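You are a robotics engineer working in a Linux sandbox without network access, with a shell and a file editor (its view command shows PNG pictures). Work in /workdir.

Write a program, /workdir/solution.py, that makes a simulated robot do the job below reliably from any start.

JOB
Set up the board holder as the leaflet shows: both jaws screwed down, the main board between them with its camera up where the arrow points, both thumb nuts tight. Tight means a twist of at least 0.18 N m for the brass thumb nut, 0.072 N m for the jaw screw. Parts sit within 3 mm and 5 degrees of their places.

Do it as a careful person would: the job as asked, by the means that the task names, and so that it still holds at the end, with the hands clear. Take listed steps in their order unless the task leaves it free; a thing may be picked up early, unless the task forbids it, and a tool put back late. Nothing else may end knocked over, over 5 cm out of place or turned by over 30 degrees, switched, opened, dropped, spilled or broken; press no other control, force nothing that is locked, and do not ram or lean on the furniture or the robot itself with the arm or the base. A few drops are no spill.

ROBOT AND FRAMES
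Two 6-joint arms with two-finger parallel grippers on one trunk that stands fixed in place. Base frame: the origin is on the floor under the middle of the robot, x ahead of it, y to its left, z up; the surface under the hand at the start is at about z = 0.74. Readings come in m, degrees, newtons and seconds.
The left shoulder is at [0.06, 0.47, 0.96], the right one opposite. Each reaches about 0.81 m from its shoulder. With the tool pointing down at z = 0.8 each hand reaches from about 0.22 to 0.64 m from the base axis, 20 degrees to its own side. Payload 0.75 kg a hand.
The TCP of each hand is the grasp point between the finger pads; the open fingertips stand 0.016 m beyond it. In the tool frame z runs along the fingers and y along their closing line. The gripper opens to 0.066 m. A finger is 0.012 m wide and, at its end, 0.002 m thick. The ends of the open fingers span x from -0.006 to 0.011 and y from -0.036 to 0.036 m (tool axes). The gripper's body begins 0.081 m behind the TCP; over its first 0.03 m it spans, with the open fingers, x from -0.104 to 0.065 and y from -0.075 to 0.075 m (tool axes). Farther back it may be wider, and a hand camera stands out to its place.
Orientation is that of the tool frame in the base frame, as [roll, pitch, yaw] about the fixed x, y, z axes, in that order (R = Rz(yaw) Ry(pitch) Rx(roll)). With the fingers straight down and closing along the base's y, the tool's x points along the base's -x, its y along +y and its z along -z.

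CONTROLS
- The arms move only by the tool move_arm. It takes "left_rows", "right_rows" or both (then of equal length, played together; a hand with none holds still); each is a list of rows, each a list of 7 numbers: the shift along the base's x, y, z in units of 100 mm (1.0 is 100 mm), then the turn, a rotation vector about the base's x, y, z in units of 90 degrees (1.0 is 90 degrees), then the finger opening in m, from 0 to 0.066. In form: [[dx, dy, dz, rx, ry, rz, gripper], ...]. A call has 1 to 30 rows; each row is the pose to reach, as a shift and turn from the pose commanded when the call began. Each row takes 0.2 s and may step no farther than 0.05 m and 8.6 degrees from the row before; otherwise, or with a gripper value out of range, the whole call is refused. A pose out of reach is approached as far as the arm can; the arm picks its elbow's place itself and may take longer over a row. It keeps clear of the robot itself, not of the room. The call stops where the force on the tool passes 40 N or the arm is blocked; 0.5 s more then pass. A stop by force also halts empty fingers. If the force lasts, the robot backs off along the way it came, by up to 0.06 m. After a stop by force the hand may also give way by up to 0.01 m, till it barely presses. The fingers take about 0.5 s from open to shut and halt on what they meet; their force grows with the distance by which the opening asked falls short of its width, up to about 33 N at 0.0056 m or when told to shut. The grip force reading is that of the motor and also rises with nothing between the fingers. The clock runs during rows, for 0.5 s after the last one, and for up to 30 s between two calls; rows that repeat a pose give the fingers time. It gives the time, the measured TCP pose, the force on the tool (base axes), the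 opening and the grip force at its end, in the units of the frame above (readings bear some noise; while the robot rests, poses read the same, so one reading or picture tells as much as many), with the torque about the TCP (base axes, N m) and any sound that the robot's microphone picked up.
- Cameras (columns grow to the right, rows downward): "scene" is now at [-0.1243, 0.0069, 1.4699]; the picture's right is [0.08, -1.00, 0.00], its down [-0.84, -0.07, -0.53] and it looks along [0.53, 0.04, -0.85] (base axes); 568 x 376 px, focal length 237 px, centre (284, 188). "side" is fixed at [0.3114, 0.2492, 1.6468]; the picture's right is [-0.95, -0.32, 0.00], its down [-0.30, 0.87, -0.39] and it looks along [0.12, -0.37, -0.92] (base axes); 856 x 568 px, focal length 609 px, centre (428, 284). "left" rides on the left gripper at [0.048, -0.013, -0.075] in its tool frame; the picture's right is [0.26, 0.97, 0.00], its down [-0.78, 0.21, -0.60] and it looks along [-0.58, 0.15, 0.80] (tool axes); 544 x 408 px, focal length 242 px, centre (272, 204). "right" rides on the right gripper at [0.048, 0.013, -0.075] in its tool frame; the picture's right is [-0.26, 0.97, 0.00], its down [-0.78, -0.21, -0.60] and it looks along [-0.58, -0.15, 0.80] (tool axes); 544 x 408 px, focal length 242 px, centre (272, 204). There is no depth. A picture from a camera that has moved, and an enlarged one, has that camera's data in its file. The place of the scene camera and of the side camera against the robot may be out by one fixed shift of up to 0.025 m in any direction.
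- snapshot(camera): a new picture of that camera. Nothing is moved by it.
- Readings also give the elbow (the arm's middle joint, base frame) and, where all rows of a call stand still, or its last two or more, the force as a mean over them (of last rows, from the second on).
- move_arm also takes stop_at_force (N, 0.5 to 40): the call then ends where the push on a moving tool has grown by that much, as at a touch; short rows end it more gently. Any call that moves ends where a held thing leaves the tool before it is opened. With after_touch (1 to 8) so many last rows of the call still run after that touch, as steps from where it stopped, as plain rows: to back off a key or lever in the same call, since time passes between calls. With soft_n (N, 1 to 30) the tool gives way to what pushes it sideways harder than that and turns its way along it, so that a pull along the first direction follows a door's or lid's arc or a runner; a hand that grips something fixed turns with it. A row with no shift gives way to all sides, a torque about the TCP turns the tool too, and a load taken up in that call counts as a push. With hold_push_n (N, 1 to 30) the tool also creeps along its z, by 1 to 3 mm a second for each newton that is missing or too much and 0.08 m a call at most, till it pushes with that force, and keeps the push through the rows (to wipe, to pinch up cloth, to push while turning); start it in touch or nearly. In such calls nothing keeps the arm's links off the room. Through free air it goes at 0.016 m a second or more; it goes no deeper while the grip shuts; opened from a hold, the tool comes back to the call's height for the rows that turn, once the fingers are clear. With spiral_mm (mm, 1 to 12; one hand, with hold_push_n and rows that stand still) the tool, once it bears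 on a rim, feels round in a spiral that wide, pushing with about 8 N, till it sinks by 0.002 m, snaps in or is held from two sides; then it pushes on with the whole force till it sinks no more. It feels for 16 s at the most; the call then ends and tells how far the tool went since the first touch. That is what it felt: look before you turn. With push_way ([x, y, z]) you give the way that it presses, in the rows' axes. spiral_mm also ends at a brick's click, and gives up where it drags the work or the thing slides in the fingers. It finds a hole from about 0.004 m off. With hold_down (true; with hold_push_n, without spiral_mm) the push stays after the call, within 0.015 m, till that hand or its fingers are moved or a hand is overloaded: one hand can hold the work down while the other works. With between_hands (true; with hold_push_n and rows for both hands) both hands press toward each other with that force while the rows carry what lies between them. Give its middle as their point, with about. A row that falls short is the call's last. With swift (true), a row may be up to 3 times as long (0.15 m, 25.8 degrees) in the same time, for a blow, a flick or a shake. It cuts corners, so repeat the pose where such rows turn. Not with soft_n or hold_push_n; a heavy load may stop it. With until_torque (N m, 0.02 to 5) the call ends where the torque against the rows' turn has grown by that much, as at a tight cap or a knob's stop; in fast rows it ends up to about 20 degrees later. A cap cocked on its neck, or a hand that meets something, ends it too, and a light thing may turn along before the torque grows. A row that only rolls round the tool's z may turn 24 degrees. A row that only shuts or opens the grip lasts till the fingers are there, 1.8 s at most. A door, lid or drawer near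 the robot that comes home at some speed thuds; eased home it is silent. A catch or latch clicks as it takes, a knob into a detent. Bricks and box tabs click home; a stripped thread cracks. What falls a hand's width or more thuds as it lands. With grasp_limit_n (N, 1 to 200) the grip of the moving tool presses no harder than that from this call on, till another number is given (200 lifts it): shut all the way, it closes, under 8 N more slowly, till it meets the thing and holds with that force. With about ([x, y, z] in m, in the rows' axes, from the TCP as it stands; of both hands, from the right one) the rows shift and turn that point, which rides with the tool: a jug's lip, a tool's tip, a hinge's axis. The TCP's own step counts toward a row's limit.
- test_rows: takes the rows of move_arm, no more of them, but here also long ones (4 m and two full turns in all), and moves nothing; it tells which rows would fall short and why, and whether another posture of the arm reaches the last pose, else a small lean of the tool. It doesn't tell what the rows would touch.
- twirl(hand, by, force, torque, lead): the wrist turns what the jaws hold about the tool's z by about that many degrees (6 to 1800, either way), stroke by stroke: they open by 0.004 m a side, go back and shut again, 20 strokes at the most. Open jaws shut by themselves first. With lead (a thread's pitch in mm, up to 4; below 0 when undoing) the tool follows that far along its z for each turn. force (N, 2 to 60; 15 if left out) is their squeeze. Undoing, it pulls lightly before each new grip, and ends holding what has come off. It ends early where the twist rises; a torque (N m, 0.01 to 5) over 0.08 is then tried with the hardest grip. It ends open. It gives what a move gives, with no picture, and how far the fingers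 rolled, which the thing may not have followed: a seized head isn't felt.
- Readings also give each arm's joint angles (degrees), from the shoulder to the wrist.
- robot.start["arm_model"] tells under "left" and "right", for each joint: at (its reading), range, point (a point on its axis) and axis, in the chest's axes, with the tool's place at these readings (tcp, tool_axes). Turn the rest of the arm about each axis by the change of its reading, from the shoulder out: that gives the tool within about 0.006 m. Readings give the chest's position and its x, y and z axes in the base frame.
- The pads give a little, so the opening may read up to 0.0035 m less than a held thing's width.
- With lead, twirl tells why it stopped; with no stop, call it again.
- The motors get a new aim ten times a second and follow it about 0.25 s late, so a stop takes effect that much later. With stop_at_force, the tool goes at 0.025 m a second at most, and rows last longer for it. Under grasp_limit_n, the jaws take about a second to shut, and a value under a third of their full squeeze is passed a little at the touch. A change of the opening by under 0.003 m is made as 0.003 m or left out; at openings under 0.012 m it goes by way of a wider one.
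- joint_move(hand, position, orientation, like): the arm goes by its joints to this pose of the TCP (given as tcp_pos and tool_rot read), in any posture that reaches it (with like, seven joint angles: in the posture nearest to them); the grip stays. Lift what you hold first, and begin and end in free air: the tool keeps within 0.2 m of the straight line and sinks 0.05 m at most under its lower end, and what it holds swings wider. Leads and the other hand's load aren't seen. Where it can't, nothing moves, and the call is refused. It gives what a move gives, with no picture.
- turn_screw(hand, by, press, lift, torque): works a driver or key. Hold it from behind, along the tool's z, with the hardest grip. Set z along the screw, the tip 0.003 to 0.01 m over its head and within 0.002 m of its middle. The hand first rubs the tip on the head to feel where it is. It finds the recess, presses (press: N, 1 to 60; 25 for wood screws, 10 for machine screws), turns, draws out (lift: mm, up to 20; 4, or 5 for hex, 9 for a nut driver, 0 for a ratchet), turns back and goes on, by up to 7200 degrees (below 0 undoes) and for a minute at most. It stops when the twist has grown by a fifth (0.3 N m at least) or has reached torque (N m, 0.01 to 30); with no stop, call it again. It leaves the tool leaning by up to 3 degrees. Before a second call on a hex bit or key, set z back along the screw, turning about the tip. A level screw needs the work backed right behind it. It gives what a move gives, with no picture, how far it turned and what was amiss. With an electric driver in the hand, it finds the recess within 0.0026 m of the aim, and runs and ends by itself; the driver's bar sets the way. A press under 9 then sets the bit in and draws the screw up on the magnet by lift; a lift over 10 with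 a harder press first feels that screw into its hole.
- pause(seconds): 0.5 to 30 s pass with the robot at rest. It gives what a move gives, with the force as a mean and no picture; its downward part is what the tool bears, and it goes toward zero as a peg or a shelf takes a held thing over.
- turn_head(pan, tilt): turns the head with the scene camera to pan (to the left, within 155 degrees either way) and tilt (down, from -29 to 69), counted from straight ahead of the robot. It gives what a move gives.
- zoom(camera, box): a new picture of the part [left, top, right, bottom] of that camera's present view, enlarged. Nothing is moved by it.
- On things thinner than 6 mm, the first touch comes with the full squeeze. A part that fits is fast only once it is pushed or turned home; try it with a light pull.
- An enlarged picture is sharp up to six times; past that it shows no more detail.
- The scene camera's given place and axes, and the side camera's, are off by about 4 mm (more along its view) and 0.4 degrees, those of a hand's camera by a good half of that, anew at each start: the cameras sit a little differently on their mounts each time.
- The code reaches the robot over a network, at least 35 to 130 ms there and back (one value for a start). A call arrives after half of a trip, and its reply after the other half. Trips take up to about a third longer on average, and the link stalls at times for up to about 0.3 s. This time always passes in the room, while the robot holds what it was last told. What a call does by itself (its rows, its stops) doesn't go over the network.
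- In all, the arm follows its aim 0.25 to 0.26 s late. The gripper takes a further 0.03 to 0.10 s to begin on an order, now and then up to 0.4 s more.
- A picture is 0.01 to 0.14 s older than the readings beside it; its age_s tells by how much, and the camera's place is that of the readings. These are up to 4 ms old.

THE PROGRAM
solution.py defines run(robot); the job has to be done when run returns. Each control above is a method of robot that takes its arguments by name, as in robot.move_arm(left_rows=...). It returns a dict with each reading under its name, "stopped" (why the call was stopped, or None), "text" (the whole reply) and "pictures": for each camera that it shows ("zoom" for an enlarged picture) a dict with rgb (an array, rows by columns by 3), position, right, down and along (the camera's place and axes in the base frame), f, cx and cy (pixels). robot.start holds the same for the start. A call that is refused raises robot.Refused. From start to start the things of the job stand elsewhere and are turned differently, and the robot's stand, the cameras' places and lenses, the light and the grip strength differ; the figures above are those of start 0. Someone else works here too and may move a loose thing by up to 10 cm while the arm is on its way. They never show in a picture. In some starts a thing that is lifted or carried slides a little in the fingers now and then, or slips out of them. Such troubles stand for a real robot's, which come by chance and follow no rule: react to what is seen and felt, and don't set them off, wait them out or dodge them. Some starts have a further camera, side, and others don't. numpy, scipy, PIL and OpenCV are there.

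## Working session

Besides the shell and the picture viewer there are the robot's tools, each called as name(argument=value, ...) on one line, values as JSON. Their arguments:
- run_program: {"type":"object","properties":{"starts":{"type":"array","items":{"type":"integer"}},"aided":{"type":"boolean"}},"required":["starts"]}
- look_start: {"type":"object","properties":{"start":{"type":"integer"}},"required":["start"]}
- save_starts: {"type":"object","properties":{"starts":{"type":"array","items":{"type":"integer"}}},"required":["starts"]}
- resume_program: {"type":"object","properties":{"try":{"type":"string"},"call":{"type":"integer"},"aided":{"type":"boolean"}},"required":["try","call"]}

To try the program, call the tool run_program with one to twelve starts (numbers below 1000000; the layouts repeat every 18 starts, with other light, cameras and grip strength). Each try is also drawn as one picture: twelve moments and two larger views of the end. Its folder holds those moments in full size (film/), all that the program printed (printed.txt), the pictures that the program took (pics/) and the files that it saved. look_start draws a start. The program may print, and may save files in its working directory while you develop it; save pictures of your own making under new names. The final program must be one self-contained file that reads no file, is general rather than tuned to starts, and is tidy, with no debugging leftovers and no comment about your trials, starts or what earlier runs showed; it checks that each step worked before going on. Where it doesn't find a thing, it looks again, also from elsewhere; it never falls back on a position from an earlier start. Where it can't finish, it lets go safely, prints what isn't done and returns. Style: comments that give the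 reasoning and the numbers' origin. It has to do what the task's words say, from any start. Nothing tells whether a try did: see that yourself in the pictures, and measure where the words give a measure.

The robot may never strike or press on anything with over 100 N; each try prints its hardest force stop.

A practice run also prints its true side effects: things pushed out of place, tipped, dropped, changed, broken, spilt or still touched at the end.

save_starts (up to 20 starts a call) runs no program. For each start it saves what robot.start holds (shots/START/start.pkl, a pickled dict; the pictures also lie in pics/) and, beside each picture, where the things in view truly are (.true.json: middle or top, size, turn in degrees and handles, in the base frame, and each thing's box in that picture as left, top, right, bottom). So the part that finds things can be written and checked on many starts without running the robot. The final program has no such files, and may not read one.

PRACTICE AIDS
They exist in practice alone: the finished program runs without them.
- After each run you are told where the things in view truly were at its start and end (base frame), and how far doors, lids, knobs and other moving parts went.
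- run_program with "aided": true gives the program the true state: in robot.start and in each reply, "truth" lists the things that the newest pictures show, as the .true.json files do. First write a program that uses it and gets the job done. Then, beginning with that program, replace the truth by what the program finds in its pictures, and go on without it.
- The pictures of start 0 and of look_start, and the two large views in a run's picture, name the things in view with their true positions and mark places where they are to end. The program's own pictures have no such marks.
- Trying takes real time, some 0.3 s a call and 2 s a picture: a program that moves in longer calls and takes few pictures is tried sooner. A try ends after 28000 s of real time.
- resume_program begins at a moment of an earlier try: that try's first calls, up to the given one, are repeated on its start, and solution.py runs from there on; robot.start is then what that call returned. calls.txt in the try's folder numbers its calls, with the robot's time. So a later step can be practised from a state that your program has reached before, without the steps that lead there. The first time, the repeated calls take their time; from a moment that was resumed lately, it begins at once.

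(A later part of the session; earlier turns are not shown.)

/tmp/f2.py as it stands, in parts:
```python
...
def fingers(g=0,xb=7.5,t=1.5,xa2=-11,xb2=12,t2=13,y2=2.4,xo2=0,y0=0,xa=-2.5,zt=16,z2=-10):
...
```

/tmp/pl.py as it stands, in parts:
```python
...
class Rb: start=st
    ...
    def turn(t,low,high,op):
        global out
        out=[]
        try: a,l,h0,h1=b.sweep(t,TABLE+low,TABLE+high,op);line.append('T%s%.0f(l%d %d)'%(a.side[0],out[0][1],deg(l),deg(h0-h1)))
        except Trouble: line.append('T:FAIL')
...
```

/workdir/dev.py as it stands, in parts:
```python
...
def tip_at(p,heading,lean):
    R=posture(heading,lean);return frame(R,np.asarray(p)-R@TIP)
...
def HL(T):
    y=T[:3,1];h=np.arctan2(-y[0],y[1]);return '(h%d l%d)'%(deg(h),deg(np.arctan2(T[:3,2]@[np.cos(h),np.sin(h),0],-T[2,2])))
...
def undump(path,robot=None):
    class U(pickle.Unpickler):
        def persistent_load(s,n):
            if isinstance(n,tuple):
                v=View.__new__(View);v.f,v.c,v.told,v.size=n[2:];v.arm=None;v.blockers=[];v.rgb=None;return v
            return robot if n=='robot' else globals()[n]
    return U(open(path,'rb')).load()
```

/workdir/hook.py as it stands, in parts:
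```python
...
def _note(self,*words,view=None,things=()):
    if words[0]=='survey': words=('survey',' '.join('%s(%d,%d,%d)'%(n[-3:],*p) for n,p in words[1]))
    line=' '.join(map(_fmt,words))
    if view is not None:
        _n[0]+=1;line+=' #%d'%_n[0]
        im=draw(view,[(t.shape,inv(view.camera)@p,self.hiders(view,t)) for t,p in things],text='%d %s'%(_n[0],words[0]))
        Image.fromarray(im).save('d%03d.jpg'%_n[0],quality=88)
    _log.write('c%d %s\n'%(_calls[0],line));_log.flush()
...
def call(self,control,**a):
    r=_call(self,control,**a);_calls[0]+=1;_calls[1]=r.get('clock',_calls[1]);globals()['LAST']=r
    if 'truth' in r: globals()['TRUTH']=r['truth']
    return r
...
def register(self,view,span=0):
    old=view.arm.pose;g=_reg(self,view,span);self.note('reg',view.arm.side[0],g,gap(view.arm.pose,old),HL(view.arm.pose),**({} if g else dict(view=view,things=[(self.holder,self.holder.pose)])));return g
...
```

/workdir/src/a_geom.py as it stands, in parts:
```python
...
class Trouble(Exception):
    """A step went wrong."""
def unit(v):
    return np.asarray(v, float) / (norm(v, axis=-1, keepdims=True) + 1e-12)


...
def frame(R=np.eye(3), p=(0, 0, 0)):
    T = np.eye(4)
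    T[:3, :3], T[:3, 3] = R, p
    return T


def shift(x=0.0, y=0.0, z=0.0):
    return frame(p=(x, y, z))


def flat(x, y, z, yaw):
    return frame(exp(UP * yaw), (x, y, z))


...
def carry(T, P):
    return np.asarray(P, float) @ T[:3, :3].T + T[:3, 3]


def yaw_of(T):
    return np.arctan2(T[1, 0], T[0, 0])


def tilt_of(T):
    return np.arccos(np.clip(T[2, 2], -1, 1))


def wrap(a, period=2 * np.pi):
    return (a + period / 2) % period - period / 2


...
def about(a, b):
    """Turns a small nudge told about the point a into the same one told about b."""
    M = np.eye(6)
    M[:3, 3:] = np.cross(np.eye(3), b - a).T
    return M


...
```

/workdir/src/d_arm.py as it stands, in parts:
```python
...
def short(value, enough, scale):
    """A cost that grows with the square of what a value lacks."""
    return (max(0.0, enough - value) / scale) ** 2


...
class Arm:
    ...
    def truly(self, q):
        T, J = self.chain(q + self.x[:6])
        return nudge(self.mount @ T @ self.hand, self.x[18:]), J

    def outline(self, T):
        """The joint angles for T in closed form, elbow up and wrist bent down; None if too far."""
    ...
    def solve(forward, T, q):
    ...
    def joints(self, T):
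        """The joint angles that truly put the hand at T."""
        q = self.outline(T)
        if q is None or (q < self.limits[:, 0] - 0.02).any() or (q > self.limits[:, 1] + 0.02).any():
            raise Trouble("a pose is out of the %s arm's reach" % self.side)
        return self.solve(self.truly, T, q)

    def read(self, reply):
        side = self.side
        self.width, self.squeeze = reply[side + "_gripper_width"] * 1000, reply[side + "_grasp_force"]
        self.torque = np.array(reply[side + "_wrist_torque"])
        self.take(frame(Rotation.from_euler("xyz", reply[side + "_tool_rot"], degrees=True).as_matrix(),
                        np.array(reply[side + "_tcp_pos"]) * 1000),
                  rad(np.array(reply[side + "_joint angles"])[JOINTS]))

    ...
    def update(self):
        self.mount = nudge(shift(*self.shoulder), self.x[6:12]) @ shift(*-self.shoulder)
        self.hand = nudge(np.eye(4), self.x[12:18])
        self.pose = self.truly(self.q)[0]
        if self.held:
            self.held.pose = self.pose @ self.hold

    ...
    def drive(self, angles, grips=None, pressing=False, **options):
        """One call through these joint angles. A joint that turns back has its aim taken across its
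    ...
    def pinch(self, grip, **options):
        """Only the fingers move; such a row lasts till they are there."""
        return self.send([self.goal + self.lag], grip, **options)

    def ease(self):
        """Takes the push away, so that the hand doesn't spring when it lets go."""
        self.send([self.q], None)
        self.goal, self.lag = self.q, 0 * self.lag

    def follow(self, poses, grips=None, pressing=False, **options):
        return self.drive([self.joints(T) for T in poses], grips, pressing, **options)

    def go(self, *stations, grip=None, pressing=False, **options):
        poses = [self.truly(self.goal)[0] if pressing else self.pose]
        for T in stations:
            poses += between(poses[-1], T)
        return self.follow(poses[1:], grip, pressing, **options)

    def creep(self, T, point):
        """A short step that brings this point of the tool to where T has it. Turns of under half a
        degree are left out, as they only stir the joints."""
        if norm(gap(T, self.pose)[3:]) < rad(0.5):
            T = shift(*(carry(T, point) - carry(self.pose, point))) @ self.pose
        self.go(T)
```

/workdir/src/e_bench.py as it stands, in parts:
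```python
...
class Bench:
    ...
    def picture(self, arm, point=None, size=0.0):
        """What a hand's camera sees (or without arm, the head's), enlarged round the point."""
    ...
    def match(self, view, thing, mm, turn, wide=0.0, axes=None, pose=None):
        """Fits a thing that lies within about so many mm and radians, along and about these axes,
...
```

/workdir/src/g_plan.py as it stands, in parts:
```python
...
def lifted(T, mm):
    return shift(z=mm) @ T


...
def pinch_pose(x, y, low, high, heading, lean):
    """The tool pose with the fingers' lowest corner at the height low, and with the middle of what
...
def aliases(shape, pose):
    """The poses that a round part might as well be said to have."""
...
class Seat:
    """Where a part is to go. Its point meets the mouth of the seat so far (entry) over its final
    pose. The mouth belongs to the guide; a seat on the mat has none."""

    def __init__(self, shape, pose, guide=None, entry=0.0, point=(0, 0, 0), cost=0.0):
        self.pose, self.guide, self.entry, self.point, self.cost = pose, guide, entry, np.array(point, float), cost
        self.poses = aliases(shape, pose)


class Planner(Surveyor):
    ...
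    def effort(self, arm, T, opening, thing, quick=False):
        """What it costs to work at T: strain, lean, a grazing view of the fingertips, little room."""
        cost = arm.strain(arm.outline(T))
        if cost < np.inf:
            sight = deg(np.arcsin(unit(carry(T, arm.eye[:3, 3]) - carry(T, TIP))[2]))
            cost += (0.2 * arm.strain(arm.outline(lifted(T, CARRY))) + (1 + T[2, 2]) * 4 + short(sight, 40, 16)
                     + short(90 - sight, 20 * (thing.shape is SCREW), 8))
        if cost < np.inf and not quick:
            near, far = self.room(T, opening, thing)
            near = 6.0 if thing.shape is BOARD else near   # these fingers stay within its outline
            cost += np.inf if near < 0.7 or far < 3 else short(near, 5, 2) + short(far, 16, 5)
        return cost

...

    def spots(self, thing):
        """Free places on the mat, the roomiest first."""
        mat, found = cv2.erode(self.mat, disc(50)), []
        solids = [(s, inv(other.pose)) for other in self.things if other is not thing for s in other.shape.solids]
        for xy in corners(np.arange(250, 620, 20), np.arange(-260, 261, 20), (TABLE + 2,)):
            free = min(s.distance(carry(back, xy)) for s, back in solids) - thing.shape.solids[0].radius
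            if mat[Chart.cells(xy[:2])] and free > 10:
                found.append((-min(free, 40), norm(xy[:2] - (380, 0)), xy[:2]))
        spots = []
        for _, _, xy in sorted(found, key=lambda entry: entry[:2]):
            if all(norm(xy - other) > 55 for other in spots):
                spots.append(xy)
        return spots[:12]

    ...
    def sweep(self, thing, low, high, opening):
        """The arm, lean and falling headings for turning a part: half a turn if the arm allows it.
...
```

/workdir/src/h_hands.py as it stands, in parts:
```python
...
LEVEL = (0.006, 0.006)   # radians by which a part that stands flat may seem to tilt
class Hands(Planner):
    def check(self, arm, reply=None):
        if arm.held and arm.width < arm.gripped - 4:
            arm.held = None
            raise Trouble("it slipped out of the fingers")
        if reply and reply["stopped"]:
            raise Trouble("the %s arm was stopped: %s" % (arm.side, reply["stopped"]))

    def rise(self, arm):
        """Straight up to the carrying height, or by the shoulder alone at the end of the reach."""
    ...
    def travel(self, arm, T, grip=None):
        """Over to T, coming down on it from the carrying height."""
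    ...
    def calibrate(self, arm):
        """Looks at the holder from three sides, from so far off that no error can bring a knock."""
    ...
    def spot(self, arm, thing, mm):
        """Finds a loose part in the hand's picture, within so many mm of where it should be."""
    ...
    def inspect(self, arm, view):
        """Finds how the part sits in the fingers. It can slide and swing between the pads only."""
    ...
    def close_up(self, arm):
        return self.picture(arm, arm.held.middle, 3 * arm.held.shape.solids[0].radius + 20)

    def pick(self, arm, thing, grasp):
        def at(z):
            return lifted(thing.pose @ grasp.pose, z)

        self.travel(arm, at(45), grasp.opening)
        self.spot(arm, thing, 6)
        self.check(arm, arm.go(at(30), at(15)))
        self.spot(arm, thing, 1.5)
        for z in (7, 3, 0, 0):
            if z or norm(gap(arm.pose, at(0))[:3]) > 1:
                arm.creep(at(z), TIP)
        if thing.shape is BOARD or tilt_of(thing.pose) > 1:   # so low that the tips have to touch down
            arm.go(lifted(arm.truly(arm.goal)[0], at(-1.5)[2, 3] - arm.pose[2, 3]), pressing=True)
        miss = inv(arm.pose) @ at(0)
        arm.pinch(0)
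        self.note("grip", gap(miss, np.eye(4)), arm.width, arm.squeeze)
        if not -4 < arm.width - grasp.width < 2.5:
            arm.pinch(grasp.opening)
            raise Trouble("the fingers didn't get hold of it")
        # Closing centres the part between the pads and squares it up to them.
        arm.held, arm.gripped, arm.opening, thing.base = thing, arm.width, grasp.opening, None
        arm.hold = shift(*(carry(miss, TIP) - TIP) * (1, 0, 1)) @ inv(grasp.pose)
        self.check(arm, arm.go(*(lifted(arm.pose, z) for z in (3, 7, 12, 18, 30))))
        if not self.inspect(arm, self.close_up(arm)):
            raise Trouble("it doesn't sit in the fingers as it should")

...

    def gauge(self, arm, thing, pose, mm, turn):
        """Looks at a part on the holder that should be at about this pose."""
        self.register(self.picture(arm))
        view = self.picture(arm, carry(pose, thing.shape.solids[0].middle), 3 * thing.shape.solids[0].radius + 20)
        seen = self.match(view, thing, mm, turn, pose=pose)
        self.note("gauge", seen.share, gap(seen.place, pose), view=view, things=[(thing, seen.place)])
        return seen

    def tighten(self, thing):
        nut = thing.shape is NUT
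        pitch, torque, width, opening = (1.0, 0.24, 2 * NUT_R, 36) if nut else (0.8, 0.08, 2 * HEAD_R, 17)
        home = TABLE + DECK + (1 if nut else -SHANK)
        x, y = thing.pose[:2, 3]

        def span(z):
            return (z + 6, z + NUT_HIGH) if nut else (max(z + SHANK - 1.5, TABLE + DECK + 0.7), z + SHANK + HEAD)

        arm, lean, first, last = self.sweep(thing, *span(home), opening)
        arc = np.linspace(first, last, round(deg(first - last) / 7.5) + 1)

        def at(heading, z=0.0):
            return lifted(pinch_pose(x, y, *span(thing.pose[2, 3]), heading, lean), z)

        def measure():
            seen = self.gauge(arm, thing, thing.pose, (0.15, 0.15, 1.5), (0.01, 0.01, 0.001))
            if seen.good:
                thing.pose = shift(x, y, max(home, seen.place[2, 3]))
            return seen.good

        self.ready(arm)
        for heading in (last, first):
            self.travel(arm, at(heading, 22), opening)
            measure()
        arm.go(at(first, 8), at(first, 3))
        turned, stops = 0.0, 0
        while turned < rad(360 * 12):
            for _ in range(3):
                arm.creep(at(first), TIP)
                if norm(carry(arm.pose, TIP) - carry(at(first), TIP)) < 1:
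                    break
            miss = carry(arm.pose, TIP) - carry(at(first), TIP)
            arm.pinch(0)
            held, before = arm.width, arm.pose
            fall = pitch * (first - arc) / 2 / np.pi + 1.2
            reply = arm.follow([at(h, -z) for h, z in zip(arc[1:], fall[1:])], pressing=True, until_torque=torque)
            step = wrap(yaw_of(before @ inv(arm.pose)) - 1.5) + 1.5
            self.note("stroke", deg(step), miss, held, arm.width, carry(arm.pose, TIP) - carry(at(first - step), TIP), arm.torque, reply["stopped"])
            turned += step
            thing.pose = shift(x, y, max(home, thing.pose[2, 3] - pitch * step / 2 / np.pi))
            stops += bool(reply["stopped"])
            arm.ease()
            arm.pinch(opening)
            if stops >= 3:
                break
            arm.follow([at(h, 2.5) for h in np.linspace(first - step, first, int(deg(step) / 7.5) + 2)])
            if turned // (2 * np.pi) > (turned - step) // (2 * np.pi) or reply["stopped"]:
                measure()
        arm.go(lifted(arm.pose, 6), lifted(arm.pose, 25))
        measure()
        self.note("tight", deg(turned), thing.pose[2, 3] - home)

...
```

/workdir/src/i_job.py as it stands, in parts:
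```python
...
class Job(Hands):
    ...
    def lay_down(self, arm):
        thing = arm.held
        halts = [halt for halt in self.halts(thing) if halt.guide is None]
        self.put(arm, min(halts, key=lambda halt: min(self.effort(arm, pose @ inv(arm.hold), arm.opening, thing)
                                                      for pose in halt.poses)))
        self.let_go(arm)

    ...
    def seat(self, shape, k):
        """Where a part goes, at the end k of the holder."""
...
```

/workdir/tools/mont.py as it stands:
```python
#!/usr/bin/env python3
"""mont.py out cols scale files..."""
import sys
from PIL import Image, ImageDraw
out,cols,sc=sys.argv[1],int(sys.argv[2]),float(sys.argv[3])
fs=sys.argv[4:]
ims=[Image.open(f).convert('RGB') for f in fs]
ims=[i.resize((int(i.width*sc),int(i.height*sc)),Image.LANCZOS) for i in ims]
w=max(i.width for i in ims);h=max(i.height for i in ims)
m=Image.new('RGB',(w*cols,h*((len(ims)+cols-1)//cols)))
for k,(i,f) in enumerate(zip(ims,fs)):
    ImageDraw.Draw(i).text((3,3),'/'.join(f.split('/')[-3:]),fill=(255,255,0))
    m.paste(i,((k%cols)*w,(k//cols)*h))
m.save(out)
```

```bash
cd /workdir; python - <<'E'
s=open('/workdir/src/d_arm.py').read()
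s=s.replace('''        """The joint angles that truly put the hand at T."""
        q = self.outline(T)
        if q is None or (q < self.limits[:, 0] - 0.02).any() or (q > self.limits[:, 1] + 0.02).any():
            raise Trouble("a pose is out of the %s arm's reach" % self.side)
        return self.solve(self.truly, T, q)
''','''        """The joint angles that truly put the hand at T; at the end of the reach it leans a little."""
        tip = carry(T, TIP)
        axis = unit(np.cross(tip - self.shoulder, T[:3, 2])) * -1
        for lean in rad(np.arange(0, 8, 0.1)):
            leaning = frame(exp(axis * lean), tip) @ shift(*-tip) @ T
            q = self.outline(leaning)
            if q is not None and (np.abs(np.clip(q, *self.limits.T) - q) < 0.02).all():
                return self.solve(self.truly, leaning, q)
        raise Trouble("a pose is out of the %s arm's reach" % self.side)
''').replace("unit(np.cross(tip - self.shoulder, T[:3, 2])) * -1","unit(np.cross(T[:3, 2], tip - self.shoulder))")
a=s.index('    def creep(self')
s=s[:a]+'''    def creep(self, T, point):
        """A short step that brings this point of the tool to where T has it. Turns of under half a
        degree are left out, as they only stir the joints."""
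        if norm(gap(T, self.pose)[3:]) < rad(0.5):
            T = shift(*(carry(T, point) - carry(self.pose, point))) @ self.pose
        return self.go(T)

    def press(self, *step):
        """Shifts the aim, whether or not the hand has followed it so far."""
        return self.go(shift(*step) @ self.truly(self.goal)[0], pressing=True)

    def sway(self, way, point):
        """Shifts a point of the tool sideways by the wrist alone, which leaves the push on it as it is."""
        T, J = self.truly(self.q)
        J = (about(T[:3, 3], carry(T, point)) @ J)[:2, 3:5]
        step = np.r_[0, 0, 0, np.linalg.solve(J.T @ J + 900 * np.eye(2), J.T @ way), 0]
        return self.drive([self.goal + step / 2, self.goal + step], pressing=True)
'''
open('/workdir/src/d_arm.py','w').write(s)

s=open('/workdir/src/h_hands.py').read()
a=s.index('    def pick(self');b=s.index('    def gauge(self')
s=s[:a]+'''    def home_in(self, arm, T, slack, tries=6):
        """Creeps till the fingertips are within the slack of T: across, along the closing line, up."""
        closing = unit(T[:3, 1] * (1, 1, 0))
        axes = np.array([np.cross(closing, UP), closing, UP])
        for left in range(tries, -1, -1):
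            miss = axes @ (carry(arm.pose, TIP) - carry(T, TIP))
            if (np.abs(miss) < slack).all() or not left:
                return miss
            self.check(arm, arm.creep(T, TIP))

    def touch(self, arm, height, depth, step=1.3, expected=1.2):
        """Feels down by short steps till height() is -depth (True) or the hand is held up (False).
        Two steps that it doesn't follow make a push of about 3 N. Higher than a touch is expected,
        a joint's play is the likelier cause, and that is at most five steps wide."""
        idle = 0
        while height() > -depth:
            if idle >= (2 if height() < expected else 6):
                return False
            before = height()
            self.check(arm, arm.press(0, 0, -step))
            idle = idle + 1 if before - height() < 0.3 * step else 0
        return True

    def pick(self, arm, thing, grasp):
        def at(z):
            return lifted(thing.pose @ grasp.pose, z)

        self.travel(arm, at(45), grasp.opening)
        self.spot(arm, thing, 6)
        self.check(arm, arm.go(at(30), at(15)))
        self.spot(arm, thing, 1.5)
        self.check(arm, arm.go(at(8)))
        side = (grasp.opening - grasp.width) / 2 - 1.5
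        if thing.shape is BOARD or tilt_of(thing.pose) > 1:   # so low that the tips have to touch down
            self.home_in(arm, at(4), (1.0, min(side, 1.5), 2.5))
            self.touch(arm, lambda: carry(arm.pose, TIP)[2] - carry(at(0), TIP)[2], 0.8, 1.0)
        else:
            self.home_in(arm, at(4), (2.0, min(side, 2.0), 3.0), 3)
            self.home_in(arm, at(0), (1.3, 1.5, 1.3))
        miss = inv(arm.pose) @ at(0)
        arm.pinch(0)
        self.note("grip", gap(miss, np.eye(4)), arm.width, arm.squeeze)
        if not -4 < arm.width - grasp.width < 2.5:
            arm.pinch(grasp.opening)
            raise Trouble("the fingers didn't get hold of it")
        # Closing centres the part between the pads and squares it up to them.
        arm.held, arm.gripped, arm.opening, thing.base = thing, arm.width, grasp.opening, None
        arm.hold = shift(*(carry(miss, TIP) - TIP) * (1, 0, 1)) @ inv(grasp.pose)
        arm.update()
        self.check(arm, arm.go(*(lifted(arm.pose, z) for z in (3, 7, 12, 18, 25, 34))))
        if not self.inspect(arm, self.close_up(arm)):
            self.rise(arm)   # against another background
            if not self.inspect(arm, self.close_up(arm)):
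                raise Trouble("it doesn't sit in the fingers as it should")

    def let_go(self, arm):
        arm.ease()
        arm.pinch(arm.opening)
        arm.held = None
        arm.go(lifted(arm.pose, 6), lifted(arm.pose, 25))

    def put(self, arm, seat):
        """Sets the held part into its seat; it stays in the fingers. The joints jitter by about
        1 mm, more than the holes' clearance, so the part is touched down and slid till it drops in."""
        thing = arm.held
        cost, pose = self.way_in(arm, seat)
        if cost == np.inf:
            raise Trouble("it can't be set down as it sits in the fingers")
        bottom = carry(pose, seat.point)
        mouth = bottom + UP * seat.entry

        def at(z):
            return shift(*(mouth - bottom + UP * z)) @ pose @ inv(arm.hold)

        def off():
            return carry(thing.pose, seat.point) - mouth

        def height():
            return off()[2]

        def look(anew=False):
            if anew or thing.shape is not SCREW:
                self.register(self.picture(arm))
            view = self.picture(arm, mouth + UP * 9, 70) if thing.shape is SCREW else self.close_up(arm)
            self.inspect(arm, view)
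            if seat.guide.shape is JAW:   # the hole is the jaw's, and the jaw can shift on its stud
                seen = self.match(view, seat.guide, 0.7, (*LEVEL, 0.02))
                self.note("guide", seen.share, gap(seen.place, seat.guide.pose))
                mouth[:] = carry(seen.place if seen.good else seat.guide.pose, (HOLE_X - JAW_X, 0, JAW_HIGH))

        self.travel(arm, at(20))
        if seat.guide is None:
            self.check(arm, arm.go(at(10), at(5)))
            self.touch(arm, height, 8, 1.5, 2.5)
            return
        look(True)
        caught = min(2.8, seat.entry - 1.5)   # deeper than any chamfer or error of sight
        for attempt in range(5):
            self.check(arm, arm.go(at(8)))
            look(True)
            for _ in range(4):
                self.check(arm, arm.creep(at(4), carry(arm.hold, seat.point)))
                if norm(off()[:2]) < 0.7:
                    break
            self.note(" aim", off())
            for slide in range(13):
                if slide % 4 == 0:
                    if self.touch(arm, height, caught):
                        break
                    look()
                self.note(" slide", off())
                self.check(arm, arm.sway(-0.8 * off()[:2] / max(1.0, norm(off()[:2])), carry(arm.hold, seat.point)))
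                if height() < -caught:
                    break
            self.note("caught?", off())
            if height() < -caught:
                break
        else:
            raise Trouble("it doesn't go in")
        # Down the stud or the hole, centred anew wherever it sticks.
        for attempt in range(4):
            if thing.shape is SCREW:
                look()
            self.check(arm, arm.go(*(at(z) for z in np.arange(height() - 1, seat.slack + 4 - seat.entry, -5)),
                                   at(min(height() - 0.5, seat.slack + 3 - seat.entry))))
            self.touch(arm, height, seat.entry - seat.slack + 2.5 * (not seat.slack), 1.6, 2 - seat.entry)
            self.note("down", off(), seat.entry)
            if height() < seat.slack + 2 - seat.entry:
                break

'''+s[b:s.index('    def tighten(self')]+'''    def tighten(self, thing):
        """Runs a screw or nut down by strokes of the fingers, till the wrist has felt it tight."""
        nut = thing.shape is NUT
        pitch, torque, width, opening = (1.0, 0.23, 2 * NUT_R, 39) if nut else (0.8, 0.08, 2 * HEAD_R, 21)
        home, (x, y) = TABLE + DECK + (1 if nut else -SHANK), thing.pose[:2, 3]

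        def span(z):
            """From the fingertips' height up to the top of what they hold."""
            return (z + 6, z + NUT_HIGH) if nut else (max(z + SHANK - 2.5, TABLE + DECK + 0.2), z + SHANK + HEAD)

        def at(heading, z=0.0):
            return lifted(pinch_pose(x, y, *span(thing.pose[2, 3]), heading, lean), z)

        def measure():
            """How far it still has to go."""
            seen = self.gauge(arm, thing, thing.pose, (0.25, 0.25, 1.5), (0.01, 0.01, 0.001))
            if seen.good:
                thing.pose = shift(x, y, max(home, seen.place[2, 3]))
            return thing.pose[2, 3] - home

        def stroke(careful):
            """One grip and turn. Tells how far the fingers went, and whether the twist stopped them."""
            low = span(thing.pose[2, 3])[0] < TABLE + DECK + 1
            slack = (2.2, 2.0, 2.0) if nut else (0.8, 1.2, 1.5) if careful else (1.3, 1.5, 1.3 + 0.7 * low)
            miss = self.home_in(arm, at(first, 1.5 * low), slack, 6 if careful else 3)
            if low:   # only 3 mm of the head's side are left to hold, so the tips go down on the jaw
                self.touch(arm, lambda: carry(arm.pose, TIP)[2] - carry(at(first), TIP)[2], 0.6 if careful else -0.5, 1.0)
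            miss = carry(inv(flat(*carry(at(first), TIP), first)), carry(arm.pose, TIP))
            arm.pinch(0)
            held, before, stopped, step = arm.width, arm.pose, None, 0.0
            if -2.2 < arm.width - width < 1:
                arc = np.arange(0, (rad(40) if careful else first - last) + 0.01, rad(4 if careful else 7.5))[1:]
                # It follows the thread, 1 mm ahead: that keeps a light push on it.
                poses = [at(first - turn, -1 - pitch * turn / 2 / np.pi) for turn in arc]
                stopped = arm.follow(poses, pressing=True, until_torque=torque)["stopped"]
                step = wrap(yaw_of(before @ inv(arm.pose)) - 1.5) + 1.5
                if careful and stopped and not nut:   # on till the pads slip, which is all they can give
                    arm.go(*(frame(exp(-UP * turn), (x, y, 0)) @ shift(-x, -y, -0.5) @ arm.pose for turn in rad([5, 10, 15, 20])))
            self.note("stroke", careful, deg(step), miss, held, arm.width, (stopped or "")[28:50], view=None)
            thing.pose = shift(x, y, max(home, thing.pose[2, 3] - pitch * step / 2 / np.pi))
            back = wrap(yaw_of(before @ inv(arm.pose)) - 1.5) + 1.5
            arm.ease()
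            arm.pinch(opening)
            arm.follow([at(first - turn, 2.5) for turn in np.linspace(back, 0, int(abs(deg(back)) / 7.5) + 2)])
            return step, "torque" in (stopped or "")

        arm, lean, first, last = self.sweep(thing, *span(home), opening)
        self.ready(arm)
        for heading in (last, first):
            self.travel(arm, at(heading, 22), opening)
            left = measure()
        arm.go(at(first, 8), at(first, 3))
        turned, since, due = 0.0, 0.0, left / pitch * 2 * np.pi
        for count in range(70):
            step, stopped = stroke(False)
            turned, since = turned + step, since + step
            if since > rad(300) or stopped or not step:
                left, since = measure(), 0.0
                if left < 0.8 and (stopped or turned > due + rad(200)):
                    break
        else:
            raise Trouble("it doesn't run down its thread")
        self.note("seated", deg(turned), deg(due))
        firm = 0
        for count in range(14):
            step, stopped = stroke(True)
            firm += stopped and step < rad(25)
            if firm == (2 if nut else 3):
                break
        arm.go(lifted(arm.pose, 6), lifted(arm.pose, 25))
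        self.note("tight", firm, count, measure())

    def ready(self, arm):
        if not arm.calibrated:
            self.calibrate(arm)
'''
open('/workdir/src/h_hands.py','w').write(s)

s=open('/workdir/src/g_plan.py').read()
s=s.replace('''    """Where a part is to go. Its point meets the mouth of the seat so far (entry) over its final
    pose. The mouth belongs to the guide; a seat on the mat has none."""
''','''    """Where a part is to go. Its point meets the mouth of the seat so far (entry) over its final
    pose. The mouth belongs to the guide; a seat on the mat has none. A screw is let go well inside
    its hole and slides down the rest (slack) by itself."""
''')
s=s.replace('''        self.poses = aliases(shape, pose)
''','''        self.slack = 5.0 if shape is SCREW and guide else 0.0
        self.poses = aliases(shape, lifted(pose, self.slack))
''')
s=s.replace('''    def spots(self, thing):''','''    def way_in(self, arm, seat):
        """The cost and the final pose of the best way to seat the part as it sits in the fingers."""
        costs = [self.effort(arm, pose @ inv(arm.hold), arm.opening, arm.held) for pose in seat.poses]
        return min(costs), lifted(seat.poses[np.argmin(costs)], -seat.slack)

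    def spots(self, thing):''')
s=s.replace("short(90 - sight, 20 * (thing.shape is SCREW), 8))","short(90 - sight, 22 * (thing.shape is SCREW), 5))")
open('/workdir/src/g_plan.py','w').write(s)
s=open('/workdir/src/i_job.py').read()
s=s.replace('''min(self.effort(arm, pose @ inv(arm.hold), arm.opening, thing)
                                                      for pose in halt.poses)))''','''self.way_in(arm, halt)[0]))''')
open('/workdir/src/i_job.py','w').write(s)
E
python - <<'E'
exec(open('/workdir/dev.py').read())
job=undump('/workdir/runs/037_start25/ck555_tighten.pkl')[0];arm=job.arms[0]
for x in (535,560,570,580):
    T=tip_at((x,10,770),rad(-45),rad(20))
    try: q=arm.joints(T);print(x,HL(arm.truly(q)[0]),carry(arm.truly(q)[0],TIP))
    except Trouble as e: print(x,e)
E
cat > probe.py <<'E'
def probe(job,thing):
    def note(self,*w,**k):
        if w[0]=='stroke':
            self.call('snapshot',camera='scene');t=[t for t in TRUTH if 'screw' in t['name'] and 'driver' not in t['name']]
            w=w+(str([(round(x['middle'][2]*1000,2),x.get('turn')) for x in t if x['middle'][2]>.75]) if 0 else str(t)[:400],)
        _note(self,*w,**k)
    self=job;self.call('snapshot',camera='left');print(str(TRUTH)[:900])
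E
echo /workdir/runs/037_start25/ck555_tighten.pkl > resume.txt
```

```text
535 (h-44 l19) [535.  10. 770.]
560 (h-44 l19) [560.  10. 770.]
570 (h-44 l22) [570.  10. 770.]
580 (h-44 l24) [580.  10. 770.]
```

resume_program(try="037_start25", call=555, aided=true)

```text
start 25: the program ran to its end; ended at 822 s after 1 calls; force stops 1, the hardest at 40 N; side effects: none; picture: runs/044_start25/film.png
truly, at the start (base frame, m): blue holder jaw middle [0.66, 0.125, 0.748], turned -74.0 degrees; blue holder jaw middle [0.531, -0.299, 0.748], turned 13.0 degrees; green main board middle [0.373, -0.074, 0.753], turned -78.0 degrees; jaw screw middle [0.47, 0.155, 0.755], turned -90.0 degrees; jaw screw middle [0.47, 0.119, 0.755], turned -90.0 degrees; brass thumb nut middle [0.404, -0.184, 0.746], turned 166.0 degrees; brass thumb nut middle [0.555, -0.376, 0.746], turned -113.0 degrees; stubby screwdriver middle [0.437, 0.225, 0.756], turned -121.0 degrees
truly, at the end (base frame, m): blue holder jaw middle [0.535, -0.009, 0.762], turned 90.0 degrees; blue holder jaw middle [0.535, -0.146, 0.762], turned -90.0 degrees; green main board middle [0.373, -0.074, 0.753], turned -78.0 degrees; jaw screw middle [0.535, 0.01, 0.764], turned -166.0 degrees; jaw screw middle [0.496, -0.193, 0.743], turned -76.0 degrees; brass thumb nut middle [0.404, -0.184, 0.746], turned 166.0 degrees; brass thumb nut middle [0.555, -0.376, 0.746], turned -113.0 degrees; stubby screwdriver middle [0.437, 0.225, 0.756], turned -121.0 degrees; leaflet middle [0.839, -0.081, 0.873], turned -94.0 degrees; yellow screwdriver middle [0.418, -0.785, 0.81], turned 137.0 degrees
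[{'name': 'blue holder jaw', 'centre': [0.535, -0.009, 0.762], 'size': [0.058, 0.06, 0.016], 'yaw': 90.0, 'tilt': 0, 'foot_top_z': [0.754, 0.77]}, {'name': 'blue holder jaw', 'centre': [0.535, -0.146, 0.762], 'size': [0.058, 0.06, 0.016], 'yaw': -90.0, 'tilt': 0, 'foot_top_z': [0.754, 0.77]}, {'name': 'green main board', 'centre': [0.373, -0.074, 0.753], 'size': [0.1, 0.044, 0.004], 'yaw': -78.0, 'tilt': 0, 'foot_top_z': [0.751, 0.755]}, {'name': 'jaw screw', 'centre': [0.535, 0.01, 0.764], 'size': [0.009, 0.009, 0.022], 'yaw': -166.0, 'tilt': 0, 'foot_top_z': [0.753, 0.775]}, {'name': 'jaw screw', 'centre': [0.496, -0.193, 0.743], 'size': [0.009, 0.009, 0.022], 'yaw': -76.0, 'tilt': 82, 'foot_top_z': [0.736, 0.751]}, {'name': 'brass thumb nut', 'centre': [0.404, -0.184, 0.746], 'size': [0.028, 0.028, 0.013], 'yaw': 166.0, 'tilt': 0, 'foot_top_z': [0.74, 0.753]}, {'name': 'brass thumb nu
```

```bash
cd /workdir; cat > probe.py <<'E'
def probe(job,thing):
    def yaw(side):
        job.call('snapshot',camera=side)
        t=[t for t in TRUTH if t['name']==('jaw screw' if thing.shape is SCREW else 'brass thumb nut') and norm(np.array(t['centre'][:2])*1000-thing.pose[:2,3])<20]
        return 'YAW %s z%s'%(t[0]['yaw'],t[0]['centre'][2]) if t else 'YAW ?'
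    S={}
    sw=Job.sweep
    def sweep(self,*a): S['w']=sw(self,*a);return S['w']
    Job.sweep=sweep
    def note(self,*w,**k):
        if w[0]=='stroke': w=w+(yaw(S['w'][0].side),)
        _note(self,*w,**k)
    Planner.note=note
    job.tighten(thing)
    arm,lean,first,last=S['w'];x,y=thing.pose[:2,3]
    at=lambda h,z=0: lifted(pinch_pose(x,y,TABLE+DECK+.2,TABLE+DECK+4,h,lean),z)
    mid=(first+last)/2
    for h0,h1,lim in ((mid-.25,mid+.25,200),(mid+.4,mid-.4,4),(mid+.4,mid-.4,4)):
        arm.go(at(h0,8));job.home_in(arm,at(h0,.5),(1,1,1));arm.pinch(0,grasp_limit_n=lim);w=arm.width
        arm.follow([at(h,-.5) for h in np.linspace(h0,h1,10)[1:]],pressing=True);job.note('seatprobe',lim,w,arm.width,arm.squeeze,yaw(arm.side));arm.ease();arm.pinch(21)
    arm.go(lifted(arm.pose,20))
E
```

```text
(no output)
```

resume_program(try="037_start25", call=555, aided=true)

```text
start 25: the program ran to its end; ended at 1353 s after 390 calls; force stops 0; side effects: none; picture: runs/045_start25/film.png
truly, at the start (base frame, m): blue holder jaw middle [0.66, 0.125, 0.748], turned -74.0 degrees; blue holder jaw middle [0.531, -0.299, 0.748], turned 13.0 degrees; green main board middle [0.373, -0.074, 0.753], turned -78.0 degrees; jaw screw middle [0.47, 0.155, 0.755], turned -90.0 degrees; jaw screw middle [0.47, 0.119, 0.755], turned -90.0 degrees; brass thumb nut middle [0.404, -0.184, 0.746], turned 166.0 degrees; brass thumb nut middle [0.555, -0.376, 0.746], turned -113.0 degrees; stubby screwdriver middle [0.437, 0.225, 0.756], turned -121.0 degrees
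truly, at the end (base frame, m): blue holder jaw middle [0.535, -0.008, 0.762], turned 90.0 degrees; blue holder jaw middle [0.535, -0.146, 0.762], turned -90.0 degrees; green main board middle [0.373, -0.074, 0.753], turned -78.0 degrees; jaw screw middle [0.535, 0.01, 0.759], turned -163.0 degrees; jaw screw middle [0.496, -0.193, 0.743], turned -76.0 degrees; brass thumb nut middle [0.404, -0.184, 0.746], turned 166.0 degrees; brass thumb nut middle [0.555, -0.376, 0.746], turned -113.0 degrees; stubby screwdriver middle [0.437, 0.225, 0.756], turned -121.0 degrees; leaflet middle [0.839, -0.081, 0.873], turned -94.0 degrees; yellow screwdriver middle [0.418, -0.785, 0.81], turned 137.0 degrees
```

```bash
cd /workdir; R=$(ls -d runs/* | tail -1); grep -v 'reg . True' $R/log.txt | cut -c1-130
```

```text
c555 == tighten screw t=0/0
c555 sweep 4.90 left [35.0 0.0 -90.0]
c558 gauge 0.77 [-0.06 0.15 -0.15 -0.31 -0.27 0.00] #1
c562 gauge 0.82 [-0.15 -0.04 -0.18 -0.01 -0.03 -0.00] #2
c569 stroke False 89.84 [-0.1 1.2 -1.6] 7.80 7.80  YAW 105.0 z0.764
c575 stroke False 89.98 [-0.07 0.58 0.33] 7.80 7.80  YAW 18.0 z0.763
c584 stroke False 89.97 [0.4 -1.6 -0.4] 7.80 7.80  YAW -73.0 z0.763
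c593 stroke False 90.17 [1.0 2.8 -1.1] 7.80 7.80  YAW -166.0 z0.763
c598 gauge 0.81 [-0.04 -0.01 0.02 -0.05 -0.20 -0.00] #3
c601 stroke False 90.03 [-1.3 0.3 -0.6] 7.80 7.80  YAW 108.0 z0.763
c608 stroke False 90.09 [-0.2 1.3 -0.8] 7.80 7.80  YAW 18.0 z0.763
c615 stroke False 90.32 [0.6 1.0 -0.5] 7.80 7.80  YAW -71.0 z0.762
c625 stroke False 89.62 [0.1 1.8 -0.6] 7.80 7.80  YAW -162.0 z0.762
c630 gauge 0.87 [-0.15 -0.01 0.04 -0.05 -0.05 0.00] #4
c634 stroke False 89.64 [-0.36 -0.02 -0.39] 7.80 7.80  YAW 109.0 z0.762
c642 stroke False 90.29 [1.9 0.8 0.7] 7.80 7.80  YAW 18.0 z0.762
c648 stroke False 89.73 [-0.5 1.4 0.2] 7.80 7.80  YAW -71.0 z0.762
c654 stroke False 89.84 [-1.1 0.4 -0.2] 7.80 7.80  YAW -161.0 z0.761
c659 gauge 0.86 [-0.08 0.02 -0.25 -0.08 -0.15 0.00] #5
c662 stroke False 89.78 [0.16 0.05 0.28] 7.80 7.80  YAW 109.0 z0.761
c668 stroke False 90.06 [-1.2 -0.5 -0.2] 7.80 7.80  YAW 20.0 z0.761
c677 stroke False 90.24 [0.9 0.7 0.3] 7.80 7.80  YAW -71.0 z0.761
c684 stroke False 89.81 [0.3 1.4 0.4] 7.80 7.80  YAW -162.0 z0.761
c689 gauge 0.83 [-0.09 0.10 0.19 0.03 -0.21 0.00] #6
c692 stroke False 89.75 [0.44 0.01 0.40] 7.80 7.80  YAW 110.0 z0.76
c699 stroke False 89.88 [0.04 -0.08 0.28] 7.80 7.80  YAW 19.0 z0.76
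c709 stroke False 89.46 [-0.3 0.9 0.0] 7.80 7.80  YAW -72.0 z0.76
c715 stroke False 90.10 [1.2 0.5 -0.1] 7.50 7.40  YAW -153.0 z0.76
c720 gauge 0.91 [0.04 0.09 -0.18 -0.06 0.19 -0.00] #7
c724 stroke False 89.96 [0.2 1.1 0.3] 7.80 7.80  YAW 114.0 z0.76
c730 stroke False 89.42 [0.00 0.20 0.28] 7.40 7.40  YAW 25.0 z0.759
c739 stroke False 90.14 [-0.12 -0.14 0.46] 7.80 7.70  YAW -67.0 z0.759
c746 stroke False 89.51 [-0.9 -0.4 0.1] 7.70 7.70  YAW -153.0 z0.759
c751 gauge 0.89 [0.02 0.07 -0.07 0.02 0.18 0.00] #8
c754 stroke False 89.71 [-1.2 0.4 0.4] 7.40 7.40  YAW -158.0 z0.759
c760 stroke False 89.15 [-0.76 -0.09 -0.33] 7.40 6.40  YAW -159.0 z0.759
c767 stroke False 89.75 [0.26 -0.62 0.23] 7.70 6.60  YAW -159.0 z0.759
c772 stroke False 0.00 [-0.68 0.39 -0.17] 13.90 13.90  YAW -159.0 z0.759
c777 gauge 0.86 [-0.01 0.04 0.01 -0.06 0.10 -0.00] #9
c777 seated 2426.23 2188.06
c789 stroke True 39.94 [0.4 1.8 -0.0] 7.70 7.70  YAW -160.0 z0.759
c798 stroke True 39.68 [1.3 -0.9 0.3] 7.80 7.40  YAW -160.0 z0.759
c807 stroke True 22.76 [0.37 -0.15 -0.03] 7.50 7.40 : the torque grew by t YAW -161.0 z0.759
c815 stroke True 40.30 [0.51 -0.51 0.49] 7.80 7.70  YAW -161.0 z0.759
c823 stroke True 39.99 [-0.01 -0.71 0.35] 7.80 7.70  YAW -162.0 z0.759
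c831 stroke True 39.77 [-0.1 -1.1 0.3] 7.80 7.80  YAW -162.0 z0.759
c839 stroke True 39.73 [0.15 -0.68 0.29] 7.80 7.80  YAW -163.0 z0.759
c850 stroke True 10.71 [-0.9 1.1 0.1] 7.50 7.40 : the torque grew by t YAW -163.0 z0.759
c858 stroke True 40.21 [0.70 -0.50 0.30] 7.80 7.50  YAW -163.0 z0.759
c868 stroke True 40.01 [-0.08 0.55 -0.23] 7.70 7.70  YAW -164.0 z0.759
c881 stroke True 40.71 [0.90 0.44 0.06] 7.80 7.70  YAW -164.0 z0.759
c895 stroke True 0.00 [7.1 7.4 -0.2] 0.00 0.00  YAW -164.0 z0.759
c908 stroke True 12.49 [-1.8 -1.1 -0.1] 7.50 7.40 : the torque grew by t YAW -164.0 z0.759
c914 gauge 0.80 [0.01 -0.01 0.08 0.02 -0.13 0.00] #10
c914 tight 3 12 0.08
c922 seatprobe 200 7.70 7.40 32.60 YAW -163.0 z0.759
c930 seatprobe 4 8.20 8.00 12.90 YAW -163.0 z0.759
c942 seatprobe 4 7.80 8.30 5.80 YAW -163.0 z0.759
end t=1353/440
```

```bash
cd /workdir; cat > probe.py <<'E'
def probe(job,thing):
    def yaw(side):
        job.call('snapshot',camera=side)
        t=[t for t in TRUTH if t['name']==('jaw screw' if thing.shape is SCREW else 'brass thumb nut') and norm(np.array(t['centre'][:2])*1000-thing.pose[:2,3])<20]
        return 'YAW %s z%s'%(t[0]['yaw'],t[0]['centre'][2]) if t else 'YAW ?'
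    arm=job.arms[0];job.call('pause',seconds=.5);arm.goal=arm.q;arm.lag*=0;arm.commanded=arm.told[:3,:3];arm.grip=21
    x,y=thing.pose[:2,3];lean=rad(28);thing.pose=shift(x,y,TABLE+8)
    at=lambda h,z=0: lifted(pinch_pose(x,y,TABLE+DECK+.2,TABLE+DECK+4,h,lean),z)
    arm.go(lifted(arm.pose,20));mid=rad(-45)
    for h in (-.45,.45): arm.go(at(mid+h,20));job.register(job.picture(arm))
    for lim,opt in ((5,{}),)*4+((10,{}),)*2+((20,{}),)*2+((200,{'until_torque':.06}),)*3+((200,{'until_torque':.08,'about':1}),)*0+((200,{}),)*2:
        h0,h1=mid+.35,mid-.35
        arm.go(at(h0,6));job.home_in(arm,at(h0,3.5),(.8,1.2,1.5));job.touch(arm,lambda: carry(arm.pose,TIP)[2]-carry(at(h0),TIP)[2],0,1.0)
        miss=carry(inv(flat(*carry(at(h0),TIP),h0)),carry(arm.pose,TIP))
        arm.pinch(0,grasp_limit_n=lim);w=arm.width;b=arm.pose
        r=arm.follow([at(h,-.5) for h in np.linspace(h0,h1,11)[1:]],pressing=True,**opt);job.note('seatprobe',lim,opt,miss,w,arm.width,arm.squeeze,deg(yaw_of(b@inv(arm.pose))),yaw(arm.side));arm.ease();arm.pinch(21)
        arm.go(lifted(arm.pose,4))
    arm.go(lifted(arm.pose,20))
E
```

```text
(no output)
```

resume_program(try="045_start25", call=742, aided=true)

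```text
start 25: the program ran to its end; ended at 1298 s after 182 calls; force stops 0; side effects: none; picture: runs/046_start25/film.png
truly, at the start (base frame, m): blue holder jaw middle [0.66, 0.125, 0.748], turned -74.0 degrees; blue holder jaw middle [0.531, -0.299, 0.748], turned 13.0 degrees; green main board middle [0.373, -0.074, 0.753], turned -78.0 degrees; jaw screw middle [0.47, 0.155, 0.755], turned -90.0 degrees; jaw screw middle [0.47, 0.119, 0.755], turned -90.0 degrees; brass thumb nut middle [0.404, -0.184, 0.746], turned 166.0 degrees; brass thumb nut middle [0.555, -0.376, 0.746], turned -113.0 degrees; stubby screwdriver middle [0.437, 0.225, 0.756], turned -121.0 degrees
truly, at the end (base frame, m): blue holder jaw middle [0.535, -0.008, 0.762], turned 90.0 degrees; blue holder jaw middle [0.535, -0.146, 0.762], turned -90.0 degrees; green main board middle [0.373, -0.074, 0.753], turned -78.0 degrees; jaw screw middle [0.535, 0.011, 0.759], turned -158.0 degrees; jaw screw middle [0.496, -0.193, 0.743], turned -76.0 degrees; brass thumb nut middle [0.404, -0.184, 0.746], turned 166.0 degrees; brass thumb nut middle [0.555, -0.376, 0.746], turned -113.0 degrees; stubby screwdriver middle [0.437, 0.225, 0.756], turned -121.0 degrees; leaflet middle [0.839, -0.081, 0.873], turned -94.0 degrees; yellow screwdriver middle [0.418, -0.785, 0.81], turned 137.0 degrees
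```

```bash
cd /workdir; R=$(ls -d runs/* | tail -1); grep -v 'reg . True' $R/log.txt | cut -c1-130; grep -n -i 'force\|stop' runs/037_start25/calls.txt | head; grep -i -B1 -A1 'force' runs/037_start25/printed.txt | head
```

```text
c572 seatprobe 5 {} [-0.86 0.89 -0.07] 8.50 8.30 4.30 39.89 YAW -89.0 z0.759
c588 seatprobe 5 {} [-1.2 0.6 0.1] 7.70 7.70 21.60 40.14 YAW -128.0 z0.759
c600 seatprobe 5 {} [-1.6 -0.2 0.2] 7.80 8.20 18.00 40.18 YAW -150.0 z0.759
c611 seatprobe 5 {} [-1.0 -1.8 -0.0] 7.80 8.00 21.40 40.26 YAW -151.0 z0.759
c626 seatprobe 10 {} [0.6 -1.4 0.4] 8.20 8.20 13.00 40.59 YAW -151.0 z0.759
c640 seatprobe 10 {} [-0.8 1.1 -0.0] 7.70 8.00 21.10 39.46 YAW -152.0 z0.759
c653 seatprobe 20 {} [0.7 -2.3 1.1] 7.50 7.70 23.70 40.22 YAW -153.0 z0.759
c663 seatprobe 20 {} [-1.7 0.4 -0.0] 7.40 7.80 26.40 39.70 YAW -154.0 z0.759
c677 seatprobe 200 {'until_torque': 0.06} [-0.59 0.51 -0.08] 7.70 7.80 33.00 39.95 YAW -156.0 z0.759
c688 seatprobe 200 {'until_torque': 0.06} [-2.1 0.5 -0.0] 7.40 7.50 32.90 14.93 YAW -156.0 z0.759
c703 seatprobe 200 {'until_torque': 0.06} [0.56 -0.10 0.10] 7.80 7.70 33.00 39.57 YAW -157.0 z0.759
c718 seatprobe 200 {} [-0.9 -1.4 0.2] 7.40 7.80 32.80 39.75 YAW -157.0 z0.759
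c733 seatprobe 200 {} [-0.12 0.61 0.07] 7.70 7.80 32.90 39.97 YAW -158.0 z0.759
end t=1297/335
```

```bash
cd /workdir; L=runs/037_start25/log.txt; grep -A3 ' down ' $L | grep -E 'gauge|down' | cut -c1-100; sed -n '/mount thumb nut -1/,$p' $L | grep gauge | cut -c1-80 | awk 'NR%2==0'; sed -n '/mount jaw -1/,/mount screw/p' $L | grep -E 'plan|==|!!' | cut -c1-100; rm -f /tmp/a.png; R=runs/037_start25; python tools/mont.py /tmp/a.png 3 1 $R/d088.jpg $R/d090.jpg $R/d091.jpg $R/d096.jpg $R/d097.jpg $R/d111.jpg
```

```text
c110 down [1.2 1.0 -27.4] 27.20
c115 gauge 0.83 [0.03 0.66 -0.25 -0.01 0.23 -0.23] #9
c163 down [0.1 0.3 -27.7] 27.20
c168 gauge 0.97 [0.1 0.5 -0.5 0.4 -1.0 -0.1] #15
c209 down [1.7 -3.0 -6.3] 12.80
c214 gauge 0.14 [-0.03 0.26 -0.06 0.32 0.05 -0.00] #25
c550 down [0.2 -0.7 -4.4] 12.80
c555 gauge 0.69 [-1.5 0.5 1.6 1.6 -0.6 0.0] #74
c852 down [0.8 0.3 -4.8] 4.00
c857 gauge 0.97 [0.27 -0.25 -0.30 0.57 -0.52 -0.22] #91
c896 down [0.3 0.7 -8.8] 7.70
c901 gauge 1.00 [0.07 0.08 -0.78 -0.30 -0.34 -0.00] #97
c1226 down [0.1 0.0 -9.8] 7.70
c1231 gauge 0.89 [-0.2 -0.3 -1.4 -1.3 0.5 0.0] #114
c904 gauge 0.83 [0.2 0.1 -1.2 -0.2 2.2 -0.0] #98
c958 gauge 0.86 [0.1 0.2 0.2 -1.8 0.8 0.0] #100
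c1039 gauge 0.86 [0.1 0.2 -0.1 -1.8 0.6 0.0] #102
c1119 gauge 0.76 [-0.02 -0.02 -0.39 0.78 -0.24 0.00] #104
c1169 gauge 0.88 [-0.0 0.1 -0.2 -1.7 0.4 0.0] #106
c1189 gauge 0.98 [-0.06 -0.06 -0.70 0.87 -0.53 -0.00] #108
c1234 gauge 0.78 [0.0 -0.0 -1.1 -0.4 -0.2 -0.0] #115
c1265 gauge 0.60 [-0.07 -0.03 0.07 0.58 0.14 0.00] #117
c1301 gauge 0.68 [-0.05 0.01 0.01 0.45 0.26 0.00] #119
c1333 gauge 0.88 [-0.01 -0.06 -0.36 0.53 0.27 -0.00] #121
c1361 gauge 0.86 [-0.00 -0.07 -0.68 0.54 0.26 0.00] #123
c15 == mount jaw -1 t=11/16
c24 plan 18.17 left 59 False
c24 == calibrate left t=16/34
c30 plan 10.50 left 59 False
c30 == pick left jaw (h-175 l-36) t=42/58
c40 == put left [410.0 100.0 740.0] t=64/74
c65 plan 1.69 right 58 True
c65 == calibrate right t=94/106
c71 plan 1.75 right 58 True
c71 == pick right jaw (h-150 l-35) t=109/117
c83 == put right [541.2 -10.9 753.8] t=128/130
c115 == mount jaw 1 t=153/156
c126 plan -0.30 right 58 True
c126 == pick right jaw (h-77 l0) t=163/168
c137 == put right [540.8 -148.9 753.8] t=178/179
c168 == mount screw 1 t=212/210
```

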